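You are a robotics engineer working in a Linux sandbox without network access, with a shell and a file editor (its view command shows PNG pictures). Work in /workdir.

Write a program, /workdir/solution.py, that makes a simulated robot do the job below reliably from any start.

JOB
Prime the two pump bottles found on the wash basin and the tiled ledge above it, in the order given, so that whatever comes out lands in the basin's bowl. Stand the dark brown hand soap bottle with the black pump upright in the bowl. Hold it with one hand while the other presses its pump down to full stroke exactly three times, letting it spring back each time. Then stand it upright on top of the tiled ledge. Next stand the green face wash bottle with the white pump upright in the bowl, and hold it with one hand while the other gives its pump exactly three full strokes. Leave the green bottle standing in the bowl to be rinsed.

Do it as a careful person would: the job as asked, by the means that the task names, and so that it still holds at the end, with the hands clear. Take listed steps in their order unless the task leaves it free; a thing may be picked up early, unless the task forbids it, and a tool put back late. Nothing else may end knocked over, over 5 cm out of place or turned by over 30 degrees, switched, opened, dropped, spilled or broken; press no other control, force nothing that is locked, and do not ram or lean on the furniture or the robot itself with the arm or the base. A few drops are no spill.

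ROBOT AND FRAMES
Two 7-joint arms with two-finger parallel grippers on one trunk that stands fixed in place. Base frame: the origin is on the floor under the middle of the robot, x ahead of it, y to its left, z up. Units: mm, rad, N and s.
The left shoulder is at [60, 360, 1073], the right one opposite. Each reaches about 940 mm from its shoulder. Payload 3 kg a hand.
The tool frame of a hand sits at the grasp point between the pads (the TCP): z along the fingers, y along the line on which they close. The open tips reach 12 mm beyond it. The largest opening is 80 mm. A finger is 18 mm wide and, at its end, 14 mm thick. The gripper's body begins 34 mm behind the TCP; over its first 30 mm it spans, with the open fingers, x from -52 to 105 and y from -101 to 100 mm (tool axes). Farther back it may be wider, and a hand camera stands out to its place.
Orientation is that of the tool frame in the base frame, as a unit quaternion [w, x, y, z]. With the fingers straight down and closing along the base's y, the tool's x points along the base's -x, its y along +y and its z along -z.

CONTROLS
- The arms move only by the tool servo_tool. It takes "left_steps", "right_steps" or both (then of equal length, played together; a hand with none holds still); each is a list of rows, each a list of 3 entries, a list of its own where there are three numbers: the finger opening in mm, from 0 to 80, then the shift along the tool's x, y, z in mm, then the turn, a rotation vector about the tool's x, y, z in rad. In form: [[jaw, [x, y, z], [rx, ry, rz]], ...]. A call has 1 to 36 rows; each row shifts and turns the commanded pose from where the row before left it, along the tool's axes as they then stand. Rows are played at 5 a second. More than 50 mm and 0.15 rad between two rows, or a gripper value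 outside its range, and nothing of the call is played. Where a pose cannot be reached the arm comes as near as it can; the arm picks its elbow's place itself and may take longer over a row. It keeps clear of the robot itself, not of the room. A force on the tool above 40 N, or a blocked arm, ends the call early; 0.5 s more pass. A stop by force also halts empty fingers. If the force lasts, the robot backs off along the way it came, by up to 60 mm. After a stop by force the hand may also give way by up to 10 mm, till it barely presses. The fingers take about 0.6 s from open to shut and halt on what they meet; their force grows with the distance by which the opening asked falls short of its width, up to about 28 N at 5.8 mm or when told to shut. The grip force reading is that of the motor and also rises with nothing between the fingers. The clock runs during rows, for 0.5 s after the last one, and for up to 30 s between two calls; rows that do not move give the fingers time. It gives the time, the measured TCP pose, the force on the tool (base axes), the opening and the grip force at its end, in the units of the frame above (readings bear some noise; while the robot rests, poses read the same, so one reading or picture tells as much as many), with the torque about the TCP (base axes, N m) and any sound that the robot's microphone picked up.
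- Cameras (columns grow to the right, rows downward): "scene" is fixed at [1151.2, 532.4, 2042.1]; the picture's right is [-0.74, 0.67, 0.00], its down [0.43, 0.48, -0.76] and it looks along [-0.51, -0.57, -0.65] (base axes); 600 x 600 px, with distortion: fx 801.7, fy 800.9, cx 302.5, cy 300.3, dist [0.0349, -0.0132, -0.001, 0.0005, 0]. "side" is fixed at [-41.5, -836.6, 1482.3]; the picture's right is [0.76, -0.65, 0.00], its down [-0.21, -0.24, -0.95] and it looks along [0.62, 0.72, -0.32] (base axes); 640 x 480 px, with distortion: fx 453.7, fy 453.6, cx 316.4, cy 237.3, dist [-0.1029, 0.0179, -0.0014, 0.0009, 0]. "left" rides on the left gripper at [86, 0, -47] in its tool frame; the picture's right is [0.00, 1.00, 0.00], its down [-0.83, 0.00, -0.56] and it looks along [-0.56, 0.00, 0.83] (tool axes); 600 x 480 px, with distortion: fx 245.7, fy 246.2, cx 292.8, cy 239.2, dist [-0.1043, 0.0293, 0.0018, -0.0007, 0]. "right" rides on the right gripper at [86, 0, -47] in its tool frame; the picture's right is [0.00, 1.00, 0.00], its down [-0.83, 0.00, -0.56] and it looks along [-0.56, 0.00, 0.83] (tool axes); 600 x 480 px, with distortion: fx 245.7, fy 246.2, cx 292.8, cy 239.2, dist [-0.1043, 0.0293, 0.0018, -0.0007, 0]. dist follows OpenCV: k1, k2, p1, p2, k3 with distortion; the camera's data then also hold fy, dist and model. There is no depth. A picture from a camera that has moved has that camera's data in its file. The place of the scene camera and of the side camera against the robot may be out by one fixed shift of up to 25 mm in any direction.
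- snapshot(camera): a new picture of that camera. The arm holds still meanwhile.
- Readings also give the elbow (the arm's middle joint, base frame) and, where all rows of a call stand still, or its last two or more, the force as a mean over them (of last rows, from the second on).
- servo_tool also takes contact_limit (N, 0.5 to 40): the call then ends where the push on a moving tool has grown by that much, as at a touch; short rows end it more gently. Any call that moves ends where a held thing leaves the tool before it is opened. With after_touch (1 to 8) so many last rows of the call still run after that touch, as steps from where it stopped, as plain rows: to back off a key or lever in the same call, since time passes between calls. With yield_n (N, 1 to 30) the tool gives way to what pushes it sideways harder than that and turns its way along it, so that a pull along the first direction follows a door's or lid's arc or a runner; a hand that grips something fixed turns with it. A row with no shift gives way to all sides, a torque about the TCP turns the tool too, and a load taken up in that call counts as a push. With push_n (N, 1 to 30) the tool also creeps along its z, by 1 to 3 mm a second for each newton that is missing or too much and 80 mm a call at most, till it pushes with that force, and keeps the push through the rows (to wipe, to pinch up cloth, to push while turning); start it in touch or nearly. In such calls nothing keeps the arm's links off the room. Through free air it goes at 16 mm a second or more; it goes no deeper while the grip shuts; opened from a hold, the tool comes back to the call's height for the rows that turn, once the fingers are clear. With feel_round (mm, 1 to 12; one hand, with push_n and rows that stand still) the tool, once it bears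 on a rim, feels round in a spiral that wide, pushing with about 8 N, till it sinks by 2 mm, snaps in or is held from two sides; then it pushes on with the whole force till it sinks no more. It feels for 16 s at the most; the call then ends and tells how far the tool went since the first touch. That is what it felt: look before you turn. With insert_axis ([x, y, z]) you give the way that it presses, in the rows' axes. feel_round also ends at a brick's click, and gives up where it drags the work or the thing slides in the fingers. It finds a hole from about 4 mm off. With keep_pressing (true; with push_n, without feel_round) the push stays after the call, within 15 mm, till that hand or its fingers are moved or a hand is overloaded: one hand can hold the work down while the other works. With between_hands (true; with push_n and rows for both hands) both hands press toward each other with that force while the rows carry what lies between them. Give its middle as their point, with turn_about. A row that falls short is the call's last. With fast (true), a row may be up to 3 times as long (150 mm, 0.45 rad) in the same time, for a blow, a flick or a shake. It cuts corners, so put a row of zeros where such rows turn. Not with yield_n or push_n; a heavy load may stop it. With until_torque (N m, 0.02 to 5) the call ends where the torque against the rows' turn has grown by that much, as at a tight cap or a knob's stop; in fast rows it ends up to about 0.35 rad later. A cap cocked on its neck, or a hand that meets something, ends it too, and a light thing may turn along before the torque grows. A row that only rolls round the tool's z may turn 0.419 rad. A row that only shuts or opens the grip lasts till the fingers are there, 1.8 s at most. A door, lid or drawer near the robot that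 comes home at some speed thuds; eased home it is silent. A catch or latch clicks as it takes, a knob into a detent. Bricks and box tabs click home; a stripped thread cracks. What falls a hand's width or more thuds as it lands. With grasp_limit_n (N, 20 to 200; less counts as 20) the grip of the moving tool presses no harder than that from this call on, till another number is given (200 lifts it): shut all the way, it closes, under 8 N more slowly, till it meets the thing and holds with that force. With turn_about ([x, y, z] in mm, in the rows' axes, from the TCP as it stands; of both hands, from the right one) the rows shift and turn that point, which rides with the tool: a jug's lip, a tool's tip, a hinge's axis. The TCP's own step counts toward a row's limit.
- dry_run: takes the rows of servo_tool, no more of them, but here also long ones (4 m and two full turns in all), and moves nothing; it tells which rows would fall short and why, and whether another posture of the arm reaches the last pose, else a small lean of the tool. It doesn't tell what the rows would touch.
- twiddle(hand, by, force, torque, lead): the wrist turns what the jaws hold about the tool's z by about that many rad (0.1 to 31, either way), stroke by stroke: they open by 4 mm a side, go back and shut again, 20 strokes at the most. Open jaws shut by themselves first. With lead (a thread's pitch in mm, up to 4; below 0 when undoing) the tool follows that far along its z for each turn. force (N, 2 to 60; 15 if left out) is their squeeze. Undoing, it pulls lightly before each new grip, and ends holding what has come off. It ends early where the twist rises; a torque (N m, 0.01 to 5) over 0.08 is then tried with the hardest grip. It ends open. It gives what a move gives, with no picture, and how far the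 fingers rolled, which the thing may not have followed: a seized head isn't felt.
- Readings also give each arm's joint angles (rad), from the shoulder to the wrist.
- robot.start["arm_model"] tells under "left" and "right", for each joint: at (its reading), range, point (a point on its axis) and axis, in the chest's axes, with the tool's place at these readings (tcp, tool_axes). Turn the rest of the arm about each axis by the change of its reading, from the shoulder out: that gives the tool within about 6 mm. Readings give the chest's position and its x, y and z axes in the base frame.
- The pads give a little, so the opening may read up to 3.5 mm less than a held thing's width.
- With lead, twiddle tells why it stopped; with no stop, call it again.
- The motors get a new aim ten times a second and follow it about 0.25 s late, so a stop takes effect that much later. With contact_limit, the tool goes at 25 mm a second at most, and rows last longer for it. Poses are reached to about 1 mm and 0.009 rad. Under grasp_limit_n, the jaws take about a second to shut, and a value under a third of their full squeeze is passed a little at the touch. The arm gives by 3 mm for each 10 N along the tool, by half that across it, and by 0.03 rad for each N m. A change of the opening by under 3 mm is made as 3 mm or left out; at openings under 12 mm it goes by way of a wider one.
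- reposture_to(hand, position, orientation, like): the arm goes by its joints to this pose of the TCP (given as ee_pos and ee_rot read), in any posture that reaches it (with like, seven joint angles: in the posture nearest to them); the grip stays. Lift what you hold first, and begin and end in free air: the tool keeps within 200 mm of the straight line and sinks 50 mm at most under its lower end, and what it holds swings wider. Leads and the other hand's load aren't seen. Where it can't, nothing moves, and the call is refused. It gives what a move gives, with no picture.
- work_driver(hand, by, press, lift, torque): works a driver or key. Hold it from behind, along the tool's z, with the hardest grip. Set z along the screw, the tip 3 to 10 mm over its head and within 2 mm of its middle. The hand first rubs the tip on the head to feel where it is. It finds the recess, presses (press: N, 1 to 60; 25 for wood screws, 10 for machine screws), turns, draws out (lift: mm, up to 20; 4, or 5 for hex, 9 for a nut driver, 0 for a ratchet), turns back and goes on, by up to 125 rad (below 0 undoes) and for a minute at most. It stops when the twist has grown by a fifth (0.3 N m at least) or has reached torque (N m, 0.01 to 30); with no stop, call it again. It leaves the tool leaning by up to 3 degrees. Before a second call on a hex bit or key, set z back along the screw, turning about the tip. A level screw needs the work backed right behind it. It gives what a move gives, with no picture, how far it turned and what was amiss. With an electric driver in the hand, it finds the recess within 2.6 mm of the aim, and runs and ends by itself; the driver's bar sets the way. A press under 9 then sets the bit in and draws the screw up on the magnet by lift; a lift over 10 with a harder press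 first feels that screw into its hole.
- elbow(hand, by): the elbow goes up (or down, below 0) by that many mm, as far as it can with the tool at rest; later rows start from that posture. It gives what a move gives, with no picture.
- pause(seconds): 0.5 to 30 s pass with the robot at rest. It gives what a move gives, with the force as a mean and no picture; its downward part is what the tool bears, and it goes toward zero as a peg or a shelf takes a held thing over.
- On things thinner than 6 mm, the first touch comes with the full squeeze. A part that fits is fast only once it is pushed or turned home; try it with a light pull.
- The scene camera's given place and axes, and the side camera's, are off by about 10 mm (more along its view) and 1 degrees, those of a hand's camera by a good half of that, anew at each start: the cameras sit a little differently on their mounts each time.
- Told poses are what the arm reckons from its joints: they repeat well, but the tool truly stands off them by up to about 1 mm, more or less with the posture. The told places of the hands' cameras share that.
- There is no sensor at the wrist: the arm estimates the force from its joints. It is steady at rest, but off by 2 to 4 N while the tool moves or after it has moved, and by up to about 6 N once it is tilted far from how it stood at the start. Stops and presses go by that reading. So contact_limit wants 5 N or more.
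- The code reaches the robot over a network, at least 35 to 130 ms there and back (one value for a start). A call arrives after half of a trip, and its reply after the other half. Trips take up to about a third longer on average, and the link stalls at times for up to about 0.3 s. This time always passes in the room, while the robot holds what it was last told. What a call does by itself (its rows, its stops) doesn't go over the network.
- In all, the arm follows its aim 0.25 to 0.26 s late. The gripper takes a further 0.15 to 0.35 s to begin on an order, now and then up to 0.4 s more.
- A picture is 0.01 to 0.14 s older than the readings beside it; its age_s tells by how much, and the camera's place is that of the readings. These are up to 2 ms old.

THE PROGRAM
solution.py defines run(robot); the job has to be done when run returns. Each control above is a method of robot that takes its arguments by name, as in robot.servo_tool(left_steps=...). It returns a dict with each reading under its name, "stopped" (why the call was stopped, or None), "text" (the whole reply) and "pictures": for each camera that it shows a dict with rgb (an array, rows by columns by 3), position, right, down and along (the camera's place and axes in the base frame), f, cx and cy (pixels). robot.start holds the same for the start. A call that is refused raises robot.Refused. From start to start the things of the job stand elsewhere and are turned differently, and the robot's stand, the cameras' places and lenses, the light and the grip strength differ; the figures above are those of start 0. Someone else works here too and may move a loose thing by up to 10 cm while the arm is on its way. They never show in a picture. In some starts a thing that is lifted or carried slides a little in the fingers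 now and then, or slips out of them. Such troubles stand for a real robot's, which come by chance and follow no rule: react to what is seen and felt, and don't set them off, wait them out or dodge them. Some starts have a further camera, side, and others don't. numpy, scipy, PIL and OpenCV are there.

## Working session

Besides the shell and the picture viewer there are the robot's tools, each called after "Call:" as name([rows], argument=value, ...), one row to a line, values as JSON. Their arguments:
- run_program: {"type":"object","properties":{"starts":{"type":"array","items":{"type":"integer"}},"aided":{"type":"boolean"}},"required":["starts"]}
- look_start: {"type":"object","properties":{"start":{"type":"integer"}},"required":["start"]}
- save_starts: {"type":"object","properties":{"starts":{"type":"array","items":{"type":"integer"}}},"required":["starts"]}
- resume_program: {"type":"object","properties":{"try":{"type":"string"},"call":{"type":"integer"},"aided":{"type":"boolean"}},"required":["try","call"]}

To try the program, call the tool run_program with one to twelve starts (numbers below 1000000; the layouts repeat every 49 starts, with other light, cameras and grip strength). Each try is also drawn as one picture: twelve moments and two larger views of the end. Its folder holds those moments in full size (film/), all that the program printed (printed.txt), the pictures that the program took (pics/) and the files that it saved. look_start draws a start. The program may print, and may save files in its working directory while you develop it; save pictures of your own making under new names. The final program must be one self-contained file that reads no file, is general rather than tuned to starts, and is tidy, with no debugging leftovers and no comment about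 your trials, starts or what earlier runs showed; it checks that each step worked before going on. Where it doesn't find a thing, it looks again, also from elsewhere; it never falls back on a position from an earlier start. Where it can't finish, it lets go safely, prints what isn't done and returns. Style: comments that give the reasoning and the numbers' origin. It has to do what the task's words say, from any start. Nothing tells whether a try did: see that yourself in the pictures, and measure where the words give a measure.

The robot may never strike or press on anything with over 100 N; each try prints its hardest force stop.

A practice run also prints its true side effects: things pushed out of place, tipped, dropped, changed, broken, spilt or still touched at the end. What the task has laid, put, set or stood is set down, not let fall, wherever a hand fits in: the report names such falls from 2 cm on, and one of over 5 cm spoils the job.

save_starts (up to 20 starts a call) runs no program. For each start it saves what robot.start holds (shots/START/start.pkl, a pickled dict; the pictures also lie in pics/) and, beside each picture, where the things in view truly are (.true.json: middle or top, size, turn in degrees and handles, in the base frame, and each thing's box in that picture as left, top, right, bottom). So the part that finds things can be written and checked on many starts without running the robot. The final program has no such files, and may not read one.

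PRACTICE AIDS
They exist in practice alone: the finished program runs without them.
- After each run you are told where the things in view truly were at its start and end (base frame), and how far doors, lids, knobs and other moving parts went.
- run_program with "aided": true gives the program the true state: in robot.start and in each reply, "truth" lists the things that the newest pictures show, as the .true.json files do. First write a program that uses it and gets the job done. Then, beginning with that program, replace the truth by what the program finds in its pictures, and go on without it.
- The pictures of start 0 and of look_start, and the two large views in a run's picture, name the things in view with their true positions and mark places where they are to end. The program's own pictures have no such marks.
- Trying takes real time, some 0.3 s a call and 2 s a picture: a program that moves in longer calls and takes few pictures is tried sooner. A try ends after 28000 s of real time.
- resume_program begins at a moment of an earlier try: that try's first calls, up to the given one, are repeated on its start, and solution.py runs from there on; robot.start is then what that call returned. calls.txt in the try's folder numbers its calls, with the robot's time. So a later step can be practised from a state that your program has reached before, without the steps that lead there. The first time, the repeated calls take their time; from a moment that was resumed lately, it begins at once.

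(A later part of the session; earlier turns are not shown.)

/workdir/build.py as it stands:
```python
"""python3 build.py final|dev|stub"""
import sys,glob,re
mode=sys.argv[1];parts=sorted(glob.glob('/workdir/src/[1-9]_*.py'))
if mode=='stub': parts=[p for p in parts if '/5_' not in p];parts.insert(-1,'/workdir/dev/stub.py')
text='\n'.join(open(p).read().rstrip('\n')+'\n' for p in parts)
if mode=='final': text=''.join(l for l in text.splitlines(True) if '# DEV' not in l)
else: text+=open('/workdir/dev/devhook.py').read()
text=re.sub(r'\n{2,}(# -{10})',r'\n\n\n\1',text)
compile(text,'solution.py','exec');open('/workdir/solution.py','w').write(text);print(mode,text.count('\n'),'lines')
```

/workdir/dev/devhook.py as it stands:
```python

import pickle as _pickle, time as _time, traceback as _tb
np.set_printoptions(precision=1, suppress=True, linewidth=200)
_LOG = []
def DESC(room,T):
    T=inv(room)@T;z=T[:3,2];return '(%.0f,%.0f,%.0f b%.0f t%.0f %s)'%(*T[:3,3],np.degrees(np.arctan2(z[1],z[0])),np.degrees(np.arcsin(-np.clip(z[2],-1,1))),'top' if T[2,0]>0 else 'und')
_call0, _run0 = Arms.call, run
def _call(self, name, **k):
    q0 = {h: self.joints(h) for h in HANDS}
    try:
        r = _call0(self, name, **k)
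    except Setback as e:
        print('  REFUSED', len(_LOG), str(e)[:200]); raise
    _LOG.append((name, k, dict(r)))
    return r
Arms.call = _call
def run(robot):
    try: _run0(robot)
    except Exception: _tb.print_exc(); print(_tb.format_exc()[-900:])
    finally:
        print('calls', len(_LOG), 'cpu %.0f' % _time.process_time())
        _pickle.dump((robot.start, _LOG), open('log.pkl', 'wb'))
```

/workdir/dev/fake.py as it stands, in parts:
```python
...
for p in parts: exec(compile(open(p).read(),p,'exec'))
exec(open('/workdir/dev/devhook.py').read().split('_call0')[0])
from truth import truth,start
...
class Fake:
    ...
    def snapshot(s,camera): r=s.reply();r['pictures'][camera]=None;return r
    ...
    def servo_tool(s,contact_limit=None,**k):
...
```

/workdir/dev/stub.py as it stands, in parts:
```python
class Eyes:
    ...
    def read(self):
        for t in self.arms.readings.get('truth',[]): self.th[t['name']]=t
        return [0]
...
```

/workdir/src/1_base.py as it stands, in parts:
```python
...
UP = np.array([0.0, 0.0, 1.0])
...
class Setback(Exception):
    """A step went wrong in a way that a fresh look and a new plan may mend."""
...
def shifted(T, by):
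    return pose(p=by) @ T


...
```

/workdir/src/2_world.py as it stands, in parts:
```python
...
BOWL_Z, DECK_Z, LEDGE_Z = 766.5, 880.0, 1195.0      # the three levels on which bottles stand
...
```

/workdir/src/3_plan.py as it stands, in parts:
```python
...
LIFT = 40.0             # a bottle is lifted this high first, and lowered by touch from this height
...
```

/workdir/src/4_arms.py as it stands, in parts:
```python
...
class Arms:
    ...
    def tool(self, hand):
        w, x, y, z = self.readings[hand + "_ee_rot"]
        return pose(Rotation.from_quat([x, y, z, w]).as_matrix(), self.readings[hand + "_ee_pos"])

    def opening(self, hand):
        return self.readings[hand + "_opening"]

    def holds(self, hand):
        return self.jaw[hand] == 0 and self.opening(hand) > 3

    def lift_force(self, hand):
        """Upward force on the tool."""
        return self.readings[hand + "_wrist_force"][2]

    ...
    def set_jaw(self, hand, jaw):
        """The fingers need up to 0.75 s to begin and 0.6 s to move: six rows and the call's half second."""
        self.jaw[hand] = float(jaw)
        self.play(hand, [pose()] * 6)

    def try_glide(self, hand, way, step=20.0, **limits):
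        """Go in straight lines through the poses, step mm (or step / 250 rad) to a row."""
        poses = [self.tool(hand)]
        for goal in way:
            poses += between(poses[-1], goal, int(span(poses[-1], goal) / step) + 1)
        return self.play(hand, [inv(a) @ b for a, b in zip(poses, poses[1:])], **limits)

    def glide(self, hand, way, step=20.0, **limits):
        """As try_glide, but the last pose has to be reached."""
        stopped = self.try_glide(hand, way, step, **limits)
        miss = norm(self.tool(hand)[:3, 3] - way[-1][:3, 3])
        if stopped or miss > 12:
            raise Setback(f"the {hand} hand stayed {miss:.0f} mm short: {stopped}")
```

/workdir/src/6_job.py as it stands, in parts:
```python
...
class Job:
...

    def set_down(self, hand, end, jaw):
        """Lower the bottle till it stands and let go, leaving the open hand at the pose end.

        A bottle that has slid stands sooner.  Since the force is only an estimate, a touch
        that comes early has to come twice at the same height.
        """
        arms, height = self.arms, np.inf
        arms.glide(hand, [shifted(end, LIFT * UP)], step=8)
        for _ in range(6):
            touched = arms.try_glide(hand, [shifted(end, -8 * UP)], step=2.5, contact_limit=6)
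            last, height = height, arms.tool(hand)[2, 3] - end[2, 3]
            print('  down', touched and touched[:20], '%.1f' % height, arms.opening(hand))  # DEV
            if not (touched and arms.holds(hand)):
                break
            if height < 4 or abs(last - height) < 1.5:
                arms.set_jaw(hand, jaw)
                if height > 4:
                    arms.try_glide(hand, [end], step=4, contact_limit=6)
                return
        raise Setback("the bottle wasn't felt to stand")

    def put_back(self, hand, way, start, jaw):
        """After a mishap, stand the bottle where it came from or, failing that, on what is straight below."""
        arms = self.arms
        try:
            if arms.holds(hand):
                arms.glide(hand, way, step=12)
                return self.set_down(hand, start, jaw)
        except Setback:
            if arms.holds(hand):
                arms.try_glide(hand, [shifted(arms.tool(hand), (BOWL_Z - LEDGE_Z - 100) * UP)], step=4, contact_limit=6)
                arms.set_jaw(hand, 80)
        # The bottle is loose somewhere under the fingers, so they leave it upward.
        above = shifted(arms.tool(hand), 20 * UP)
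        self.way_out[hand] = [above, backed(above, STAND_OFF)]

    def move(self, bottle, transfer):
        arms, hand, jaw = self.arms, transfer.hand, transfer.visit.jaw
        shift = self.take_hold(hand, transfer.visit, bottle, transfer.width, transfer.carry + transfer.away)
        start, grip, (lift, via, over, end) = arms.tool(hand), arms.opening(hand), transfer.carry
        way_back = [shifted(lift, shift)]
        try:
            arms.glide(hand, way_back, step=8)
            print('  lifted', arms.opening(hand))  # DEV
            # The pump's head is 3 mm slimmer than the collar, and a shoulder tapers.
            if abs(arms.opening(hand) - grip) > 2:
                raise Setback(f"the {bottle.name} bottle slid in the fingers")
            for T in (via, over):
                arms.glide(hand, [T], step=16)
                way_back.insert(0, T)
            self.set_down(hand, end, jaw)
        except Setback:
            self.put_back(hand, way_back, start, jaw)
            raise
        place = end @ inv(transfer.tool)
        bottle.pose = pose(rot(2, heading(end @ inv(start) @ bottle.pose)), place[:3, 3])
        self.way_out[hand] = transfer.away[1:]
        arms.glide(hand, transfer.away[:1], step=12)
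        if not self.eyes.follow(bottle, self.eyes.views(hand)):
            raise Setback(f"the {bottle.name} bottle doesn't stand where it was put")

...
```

View /workdir/view/a.png

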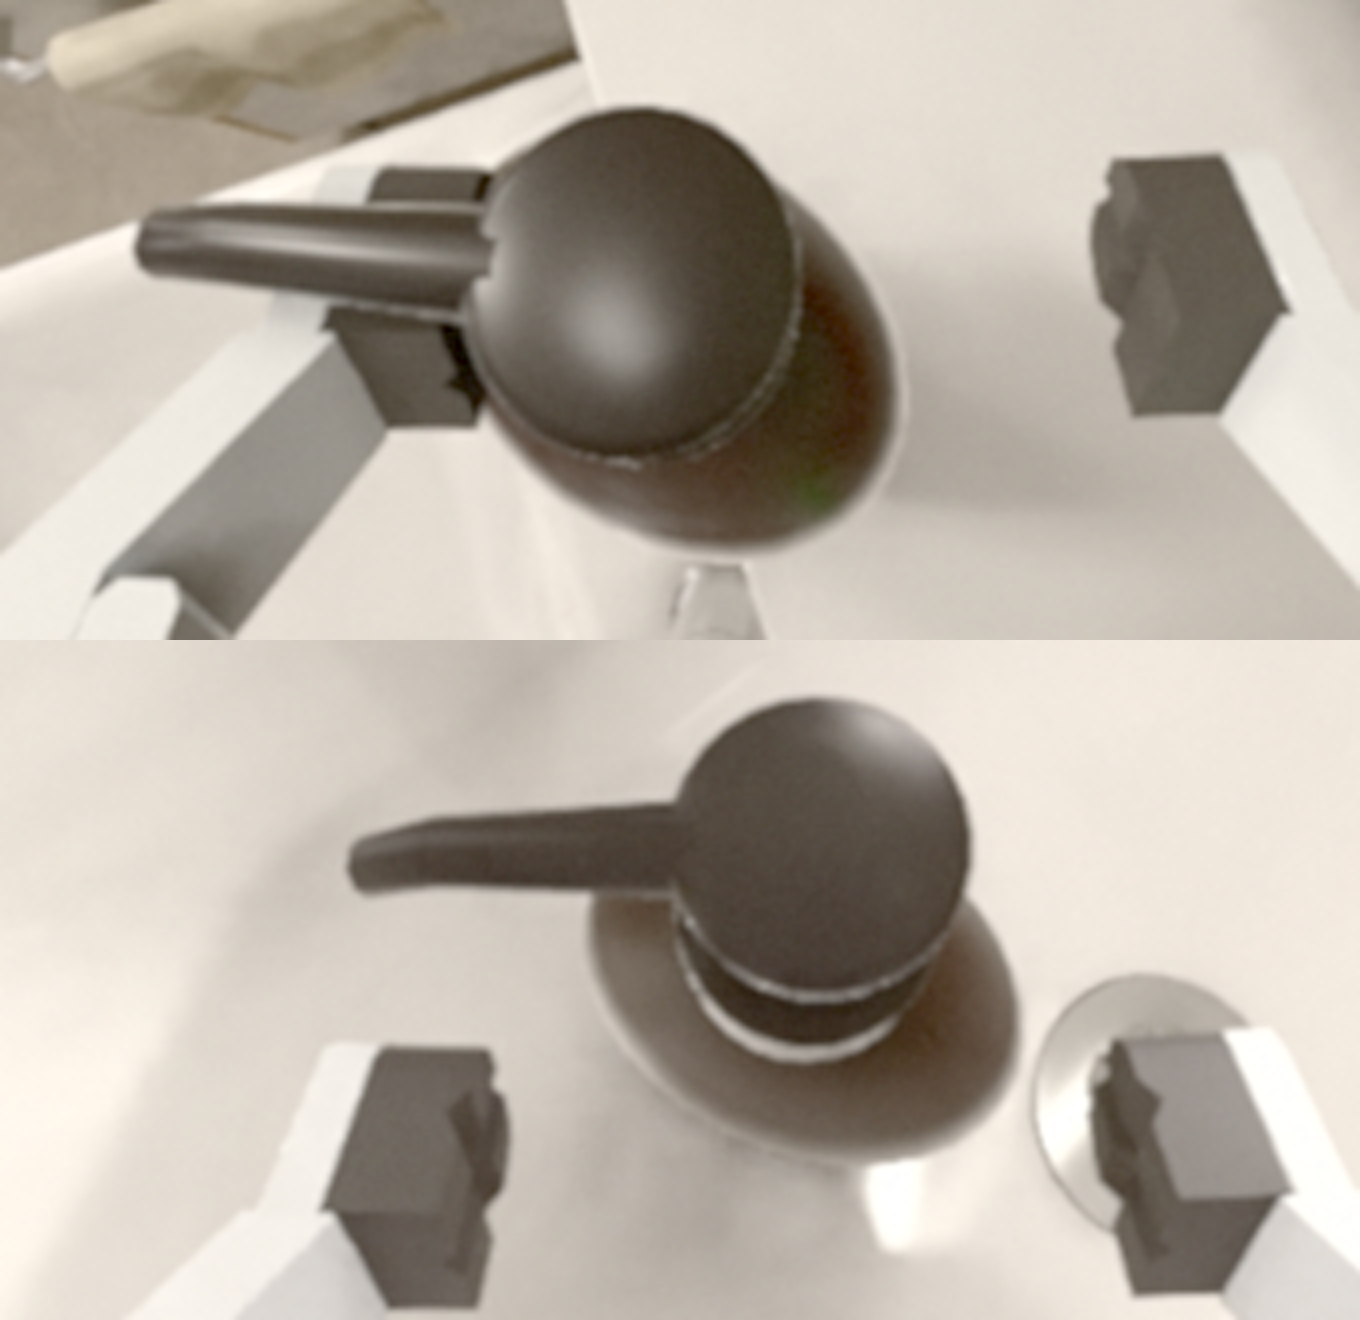

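```bash
cd /workdir && mkdir -p dev/exp && cat > dev/exp/head.py <<'E'
import numpy as np, pickle
from scipy.spatial.transform import Rotation
np.set_printoptions(precision=1,suppress=True)
class X:
    def __init__(s,robot,h): s.r=robot;s.h=h;s.last=dict(robot.start);s.log=[];s.jaw=0
    def R(s):
        w,x,y,z=s.last[s.h+'_ee_rot'];return Rotation.from_quat([x,y,z,w]).as_matrix()
    def say(s,tag,r): print(tag,r.get('t'),r[s.h+'_ee_pos'],'F',r[s.h+'_wrist_force'],r.get(s.h+'_mean force'),'T',r[s.h+'_wrist_torque'],'o',r[s.h+'_opening'],(r['stopped'] or '')[:60])
    def go(s,d=(0,0,0),n=1,tool=False,**k):
        d=np.array(d,float)/n
        if not tool: d=s.R().T@d
        r=s.r.servo_tool(**{s.h+'_steps':[[s.jaw,d.tolist(),[0,0,0]]]*n},**k);s.last.update(r);s.log.append(('servo',k,dict(r)));s.say(str(d*n),r);return r
    def open(s,j): s.jaw=j;s.go(n=6)
    def pic(s,c=None):
        r=s.r.snapshot(camera=c or s.h);s.log.append(('snapshot',{'camera':c or s.h},dict(r)));print('pic',len(s.log))
    def save(s): pickle.dump((s.r.start,s.log),open('log.pkl','wb'))
E
cat dev/exp/head.py > solution.py; cat >> solution.py <<'E'
def run(robot):
    x=X(robot,'left')
    x.pic();x.pic('scene')
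    x.open(58);x.pic();x.pic('scene')
    x.open(80);x.pic();x.pic('scene')
    for i in range(3): x.go((0,0,-2));x.go(n=3)
    x.pic();x.pic('scene');x.pic('side')
    x.save()
E
```

```text
(no output)
```

Call:
resume_program(try="014_start200", call=138)

```text
start 200: the program ran to its end; ended at 280 s after 17 calls; force stops 0; side effects: hand soap is still touched; picture: runs/015_start200/film.png
truly, at the start (base frame, mm): hand soap bottle middle [606.0, 64.0, 949.0], turned -43.0 degrees; wash basin bowl top [360.0, 255.0, 766.0], turned 180.0 degrees; hand soap pump middle [600.0, 65.0, 1041.0], slid to -0.0 (shut 0.0, open 11.0); tiled ledge top [750.0, -100.0, 1195.0], turned 180.0 degrees; face wash bottle middle [723.0, 93.0, 1261.0], turned 53.0 degrees; face wash pump middle [727.0, 89.0, 1349.0], slid to -0.0 (shut 0.0, open 11.0)
truly, at the end (base frame, mm): hand soap bottle middle [673.0, 475.0, 1266.0], turned -51.0 degrees; wash basin bowl top [360.0, 255.0, 766.0], turned 180.0 degrees; hand soap pump middle [673.0, 481.0, 1358.0], slid to -0.0 (shut 0.0, open 11.0); tiled ledge top [750.0, -100.0, 1195.0], turned 180.0 degrees; face wash bottle middle [723.0, 93.0, 1261.0], turned 53.0 degrees; face wash pump middle [727.0, 89.0, 1349.0], slid to -0.0 (shut 0.0, open 11.0); empty plaster box middle [721.0, 608.0, 1222.0], turned -110.0 degrees; basin tap lever middle [580.0, 267.0, 1009.0], turned to -0.0 degrees (shut 0.0, open 24.0); basin tap collar middle [598.0, 267.0, 989.0], turned to 0.0 degrees (shut -45.0, open 45.0)
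truly, parts that move: hand soap pump slides from 0 (shut) to 11 (open) mm: -0 at the start, -0 to 11 on the way, -0 at the end; face wash pump slides from 0 (shut) to 11 (open) mm: -0 at the start, -0 to -0 on the way, -0 at the end; basin tap lever turns from 0 (shut) to 24 (open) degrees: -0 at the start, -0 to -0 on the way, -0 at the end; basin tap collar turns from -45 (shut) to 45 (open) degrees: 0 at the start, 0 to 0 on the way, 0 at the end; full flush key slides from 0 (shut) to 5 (open) mm: -0 at the start, -0 to -0 on the way, -0 at the end
pic 1
pic 2
[0. 0. 0.] 271.5 [703.4, 473.3, 1347.7] F [-3.1, 1.1, -2.7] [-3.01, 0.87, -2.14] T [0.02, 0.01, -0.05] o 58.1 
pic 4
pic 5
[0. 0. 0.] 273.7 [703.4, 473.4, 1347.6] F [-3.7, 1.0, -1.9] [-3.65, 0.97, -2.07] T [0.02, -0.05, -0.14] o 80.0 
pic 7
pic 8
[-1.7  0.   1. ] 274.6 [703.0, 472.9, 1347.5] F [-3.4, 0.9, 2.8] None T [0.06, 0.17, -0.03] o 80.0 
[0. 0. 0.] 275.7 [703.4, 473.2, 1345.3] F [-2.1, 1.5, -0.7] [-2.22, 1.52, -0.2] T [-0.19, 0.03, 0.13] o 80.0 
[-1.7  0.   1. ] 276.5 [703.3, 473.3, 1344.2] F [-2.2, 1.3, 0.3] None T [-0.21, 0.07, 0.16] o 80.0 
[0. 0. 0.] 277.6 [703.3, 473.3, 1344.2] F [-2.2, 1.3, 0.4] [-2.22, 1.34, 0.46] T [-0.21, 0.08, 0.16] o 80.0 
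[-1.7  0.   1. ] 278.4 [703.2, 474.2, 1341.6] F [-3.6, 0.4, 0.0] None T [-0.06, 0.03, 0.14] o 80.0 
[0. 0. 0.] 279.5 [703.2, 474.1, 1341.6] F [-3.6, 0.4, -0.1] [-3.68, 0.43, 0.11] T [-0.04, 0.02, 0.13] o 80.0 
pic 15
pic 16
pic 17
```

```bash
cd /workdir && python3 - <<'E'
import pickle,cv2,numpy as np
st,log=pickle.load(open('/workdir/runs/015_start200/log.pkl','rb'))
def crop(i,x0,y0,x1,y1,f):
    p=list(log[i-1][2]['pictures'].values())[0]['rgb'][y0:y1,x0:x1,::-1]
    p=(255*(p/255.)**0.7).astype('u1')
    return cv2.resize(p,None,fx=f,fy=f,interpolation=cv2.INTER_CUBIC)
a=np.hstack([crop(i,80,260,420,480,1.2) for i in (1,4,7,15)])
b=np.hstack([crop(i,380,130,516,300,3) for i in (2,5,8,16)])
cv2.imwrite('view/a.png',np.vstack([a,b]))
E
```

```text
(no output)
```

View /workdir/view/a.png

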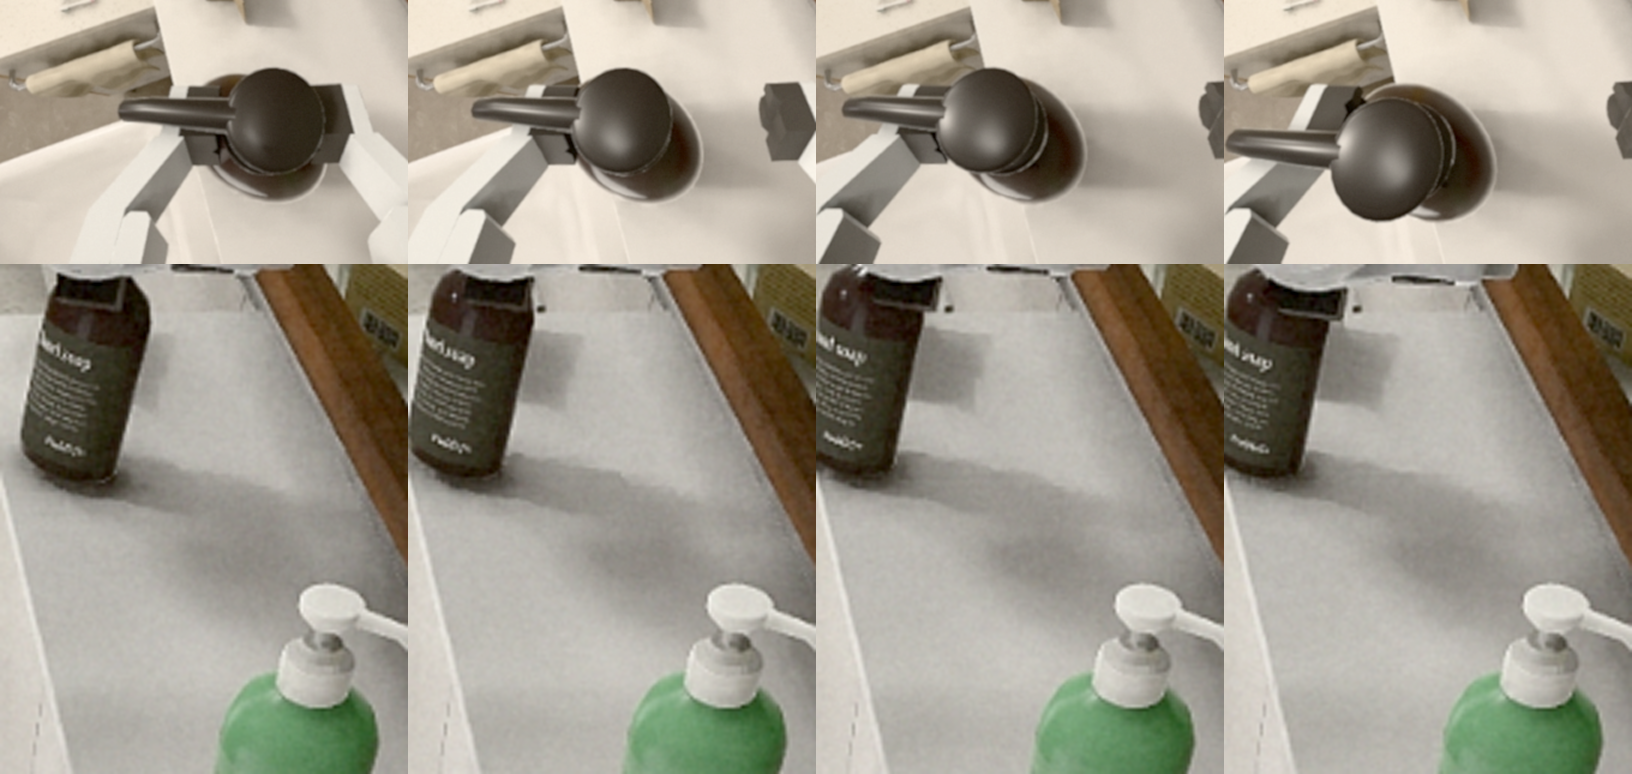

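```bash
cd /workdir && python3 - <<'E'
import re
p='src/6_job.py';s=open(p).read()
a=s.index('    def set_down(');b=s.index('    def put_back(')
s=s[:a]+'''    def stands(self, hand):
        """Whether the held bottle bears on something: 2.5 mm of the arm's give are a push of some 13 N."""
        before = self.arms.tool(hand)
        self.arms.try_glide(hand, [shifted(before, -2.5 * UP)] * 6)
        print('  stands? sank %.1f' % (before[2, 3] - self.arms.tool(hand)[2, 3]), self.arms.lift_force(hand))  # DEV
        return before[2, 3] - self.arms.tool(hand)[2, 3] < 1.2

    def set_down(self, hand, end, grip, jaw):
        """Lower the bottle till it stands and let go, leaving the open hand at the pose end.

        A bottle that has slid stands sooner.  The force is only an estimate, so an early touch is
        tried with a push, unless the pads are on the pump's head, which that would work.
        """
        arms = self.arms
        arms.glide(hand, [shifted(end, LIFT * UP)], step=8)
        for _ in range(6):
            touched = arms.try_glide(hand, [shifted(end, -8 * UP)], step=2.5, contact_limit=8)
            early = arms.tool(hand)[2, 3] - end[2, 3] > 4
            print('  down', touched and touched[:20], '%.1f' % (arms.tool(hand)[2, 3] - end[2, 3]), arms.opening(hand))  # DEV
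            if not (touched and arms.holds(hand)):
                break
            if not early or arms.opening(hand) < grip - 2 or self.stands(hand):
                if early:
                    # The nozzle may have come to lie on a finger, which has to sink away before it moves far.
                    arms.set_jaw(hand, min(jaw, grip + 10))
                    why = arms.try_glide(hand, [end], step=4, contact_limit=12)
                    print('  sunk', why and why[:20], '%.1f' % (arms.tool(hand)[2, 3] - end[2, 3]))  # DEV
                return arms.set_jaw(hand, jaw)
        raise Setback("the bottle wasn't felt to stand")

'''+s[b:]
s=s.replace('''    def put_back(self, hand, way, start, jaw):''','''    def put_back(self, hand, way, start, grip, jaw):''').replace('return self.set_down(hand, start, jaw)','return self.set_down(hand, start, grip, jaw)').replace('self.set_down(hand, end, jaw)','self.set_down(hand, end, grip, jaw)').replace('self.put_back(hand, way_back, start, jaw)','self.put_back(hand, way_back, start, grip, jaw)')
s=s.replace('''(BOWL_Z - LEDGE_Z - 100) * UP)], step=4, contact_limit=6)''','''(BOWL_Z - LEDGE_Z - 100) * UP)], step=4, contact_limit=8)''')
s=s.replace("""                way_back.insert(0, T)
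""","""                way_back.insert(0, T)
                print('  leg', arms.opening(hand), end='')  # DEV
""")
open(p,'w').write(s)
p='dev/devhook.py';s=open(p).read()
s=s.replace('''_LOG = []
''','''_LOG = []
import builtins as _b
_OUT = open('trace.txt', 'w')
def print(*a, **k):
    _b.print(*a, **k, file=_OUT); _OUT.flush()
    if a and isinstance(a[0], str) and a[0][:1] not in ' -' and a[0]: _b.print(len(_LOG), *a, **k)
''')
open(p,'w').write(s)
E
python3 build.py dev; cat dev/fake.py | head -120
```

```text
dev 1581 lines
"""kinematic stand-in for the robot: python3 dev/fake.py [-v] [-r] starts..."""
import sys,io,contextlib,time,os;sys.path[:0]=['/workdir','/workdir/dev']
import glob
parts=[p for p in sorted(glob.glob('/workdir/src/[1-9]_*.py')) if '/5_' not in p];parts.insert(-1,'/workdir/dev/stub.py')
for p in parts: exec(compile(open(p).read(),p,'exec'))
exec(open('/workdir/dev/devhook.py').read().split('_call0')[0])
from truth import truth,start
NAMES=(('hand soap',-152),('face wash',-90))
class Fake:
    class Refused(Exception): pass
    def __init__(s,n,rand=False):
        s.th=truth(n%49);st=start(n%49);s.rng=np.random.default_rng(n);s.t=0;s.calls=0
        b=s.th['wash basin bowl'];s.room=pose(rot(2,rad(b['yaw']-180)),b['top'][:2]+[0]);s.B=the_bottles()
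        for b,(nm,a) in zip(s.B,NAMES):
            t=s.th[nm+' bottle'];b.pose=pose(rot(2,rad(t['yaw']+a)),t['centre'][:2]+[t['foot_top_z'][0]]);b.n=0;b.down=False
        if rand:
            U=s.rng.uniform
            s.B[0].pose=s.room@pose(rot(2,U(-4,4)),(U(195,255),U(-255,-50) if U()<.85 else U(80,190),DECK_Z));s.B[1].pose=s.room@pose(rot(2,U(-4,4)),(U(317,420),U(-230,240),LEDGE_Z))
        s.q={h:np.array(st[h+'_joint angles']) for h in HANDS};s.cmd={h:tool_pose(h,s.q[h]) for h in HANDS};s.open={h:80. for h in HANDS};s.held={h:None for h in HANDS};s.F={h:0 for h in HANDS}
        s.worst=(99,);s.start=s.reply()
    def reply(s,stopped=None):
        r=dict(t=round(s.t,1),stopped=stopped,pictures={})
        for h in HANDS:
            T=tool_pose(h,s.q[h]);x,y,z,w=Rotation.from_matrix(T[:3,:3]).as_quat()
            r.update({h+'_ee_pos':T[:3,3]+s.rng.normal(0,.3,3),h+'_ee_rot':[w,x,y,z],h+'_joint angles':s.q[h],h+'_opening':round(s.open[h],1),h+'_grasp_force':30*(s.held[h] is not None),h+'_wrist_force':np.array([0,0,s.F[h]])+s.rng.normal(0,.7,3)})
        r['truth']=[s.th['wash basin bowl']]
        for b,(nm,a) in zip(s.B,NAMES):
            r['truth']+=[dict(name=nm+' bottle',centre=list(b.pose[:3,3]),yaw=np.degrees(heading(b.pose))-a,tilt=0,foot_top_z=[b.pose[2,3]]),dict(name=nm+' pump',now=11*b.down)]
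        return r
    def snapshot(s,camera): r=s.reply();r['pictures'][camera]=None;return r
    def pause(s,seconds): s.t+=seconds;return s.reply()
    def ground(s,p):
        u,v,z=apply(inv(s.room),p);return LEDGE_Z if u>290 else DECK_Z if u>160 else BOWL_Z
    def servo_tool(s,contact_limit=None,**k):
        s.calls+=1;(key,rows),=k.items();h=key[:-6];s.t+=.7;stop=None;track=[];drift=s.rng.normal(0,.03)
        assert 1<=len(rows)<=36
        for j,d,r in rows:
            assert norm(d)<=50 and norm(r)<=.15 and 0<=j<=80
            s.t+=.2;s.cmd[h]=s.cmd[h]@pose(Rotation.from_rotvec(r).as_matrix(),d);T=s.cmd[h];s.F[h]=0
            if s.held[h] and j>s.open[h]+3: b=s.held[h][0];s.held[h]=None;b.pose=pose(rot(2,heading(b.pose)),(*b.pose[:2,3],s.ground(b.pose[:3,3])))
            if not s.held[h]:
                for b in s.B:
                    p=apply(inv(b.pose),apply(T,(0,0,3)))
                    if j==0 and s.open[h]>30 and norm(p[:2])<8 and 60<p[2]<140: s.held[h]=(b,inv(T)@b.pose);s.open[h]=2*b.collar[2] if p[2]>110 else 2*b.half_axes[1]
                if not s.held[h]: s.open[h]=j
            if s.held[h]:
                b,g=s.held[h];foot=(T@g)[:3,3];pen=s.ground(foot)-foot[2]
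                if pen>0 and pen<60:
                    T=shifted(T,pen*UP);s.F[h]=pen/.2
                b.pose=T@g
            elif s.open[h]<5:
                for b in s.B:
                    low=moved(T,hand_balls(0)[-16:]);low=low[np.argmin(low[:,2]-low[:,3])];p=apply(inv(b.pose),low[:3]-low[3]*UP)
                    if norm(p[:2])<16 and p[2]<b.top:
                        pen=b.top-11-p[2];s.F[h]=max(pen/.3,min((b.top-p[2])/.3,15));T=shifted(T,s.F[h]*.3*UP)
                        if pen>4.5 and not b.down: b.down=True;b.n+=1
                    elif norm(p[:2])<16: b.down=False
            Tm=MIRROR@T@MIRROR if h=='left' else T;q=s.q[h][None]
            q0=q
            for G in between(frames('right',q)[:,8],Tm[None],2)+[Tm[None]]:
                X,J=jacobian(q);q=q+least_change(J,np.c_[(G[:,:3,3]-X[:,:3,3])/300,turn_between(X,G)])
            n=np.linalg.svd(J[0].T)[2][-1];q=q+n*np.sign(n[0])*drift*norm(q-q0)*(3 if abs(q[0,1])<.25 else .7)
            if joint_room(q)[0]<-.0 : stop='joint end';print('  JOINT END',q);s.cmd[h]=tool_pose(h,s.q[h]);break
            s.q[h]=q[0];track.append(q[0])
            if contact_limit and s.F[h]>contact_limit or s.F[h]>40: stop='the force on the tool changed';s.cmd[h]=T;s.F[h]=0;break
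        if track:
            ob=Obstacles(s.room);Q=np.array(track);g=ob.whole_gap(h,Q,s.open[h]).min()
            for b in s.B:
                if not any(x and x[0] is b for x in s.held.values()): g=min(g,Obstacles(pose(p=(5000,0,0)),moved(b.pose,b.balls)).whole_gap(h,Q,s.open[h]).min())
            g=min(g,ball_gap(robot_balls(h,Q,s.open[h])[:,:-16],robot_balls(OTHER[h],s.q[OTHER[h]],s.open[OTHER[h]])[0]).min())
            s.worst=min(s.worst,(round(float(g),1),s.calls))
        return s.reply(stop)
if __name__=='__main__':
  for n in [int(a) for a in sys.argv[1:] if a[0]!='-']:
    f=Fake(n,'-r' in sys.argv);t=time.time();out=io.StringIO()
    with contextlib.redirect_stdout(sys.stdout if '-v' in sys.argv else out): run(f)
    o=out.getvalue();ok=[b.n for b in f.B]==[3,3] and f.B[0].pose[2,3]==LEDGE_Z and f.B[1].pose[2,3]==BOWL_Z
    print(n,'OK' if ok else 'FAIL','t%.0f cpu%.0f calls%d'%(f.t,time.time()-t,f.calls),'gap',f.worst,' '.join(__import__('re').findall(r' m(-?\d+) ',o)),'off',max(__import__('re').findall(r'off (\S+)',o)+['0']),[l.strip()[:70] for l in o.splitlines() if l[:3] in('Try','Not') or 'SPARE' in l or 'END' in l],flush=True)
```

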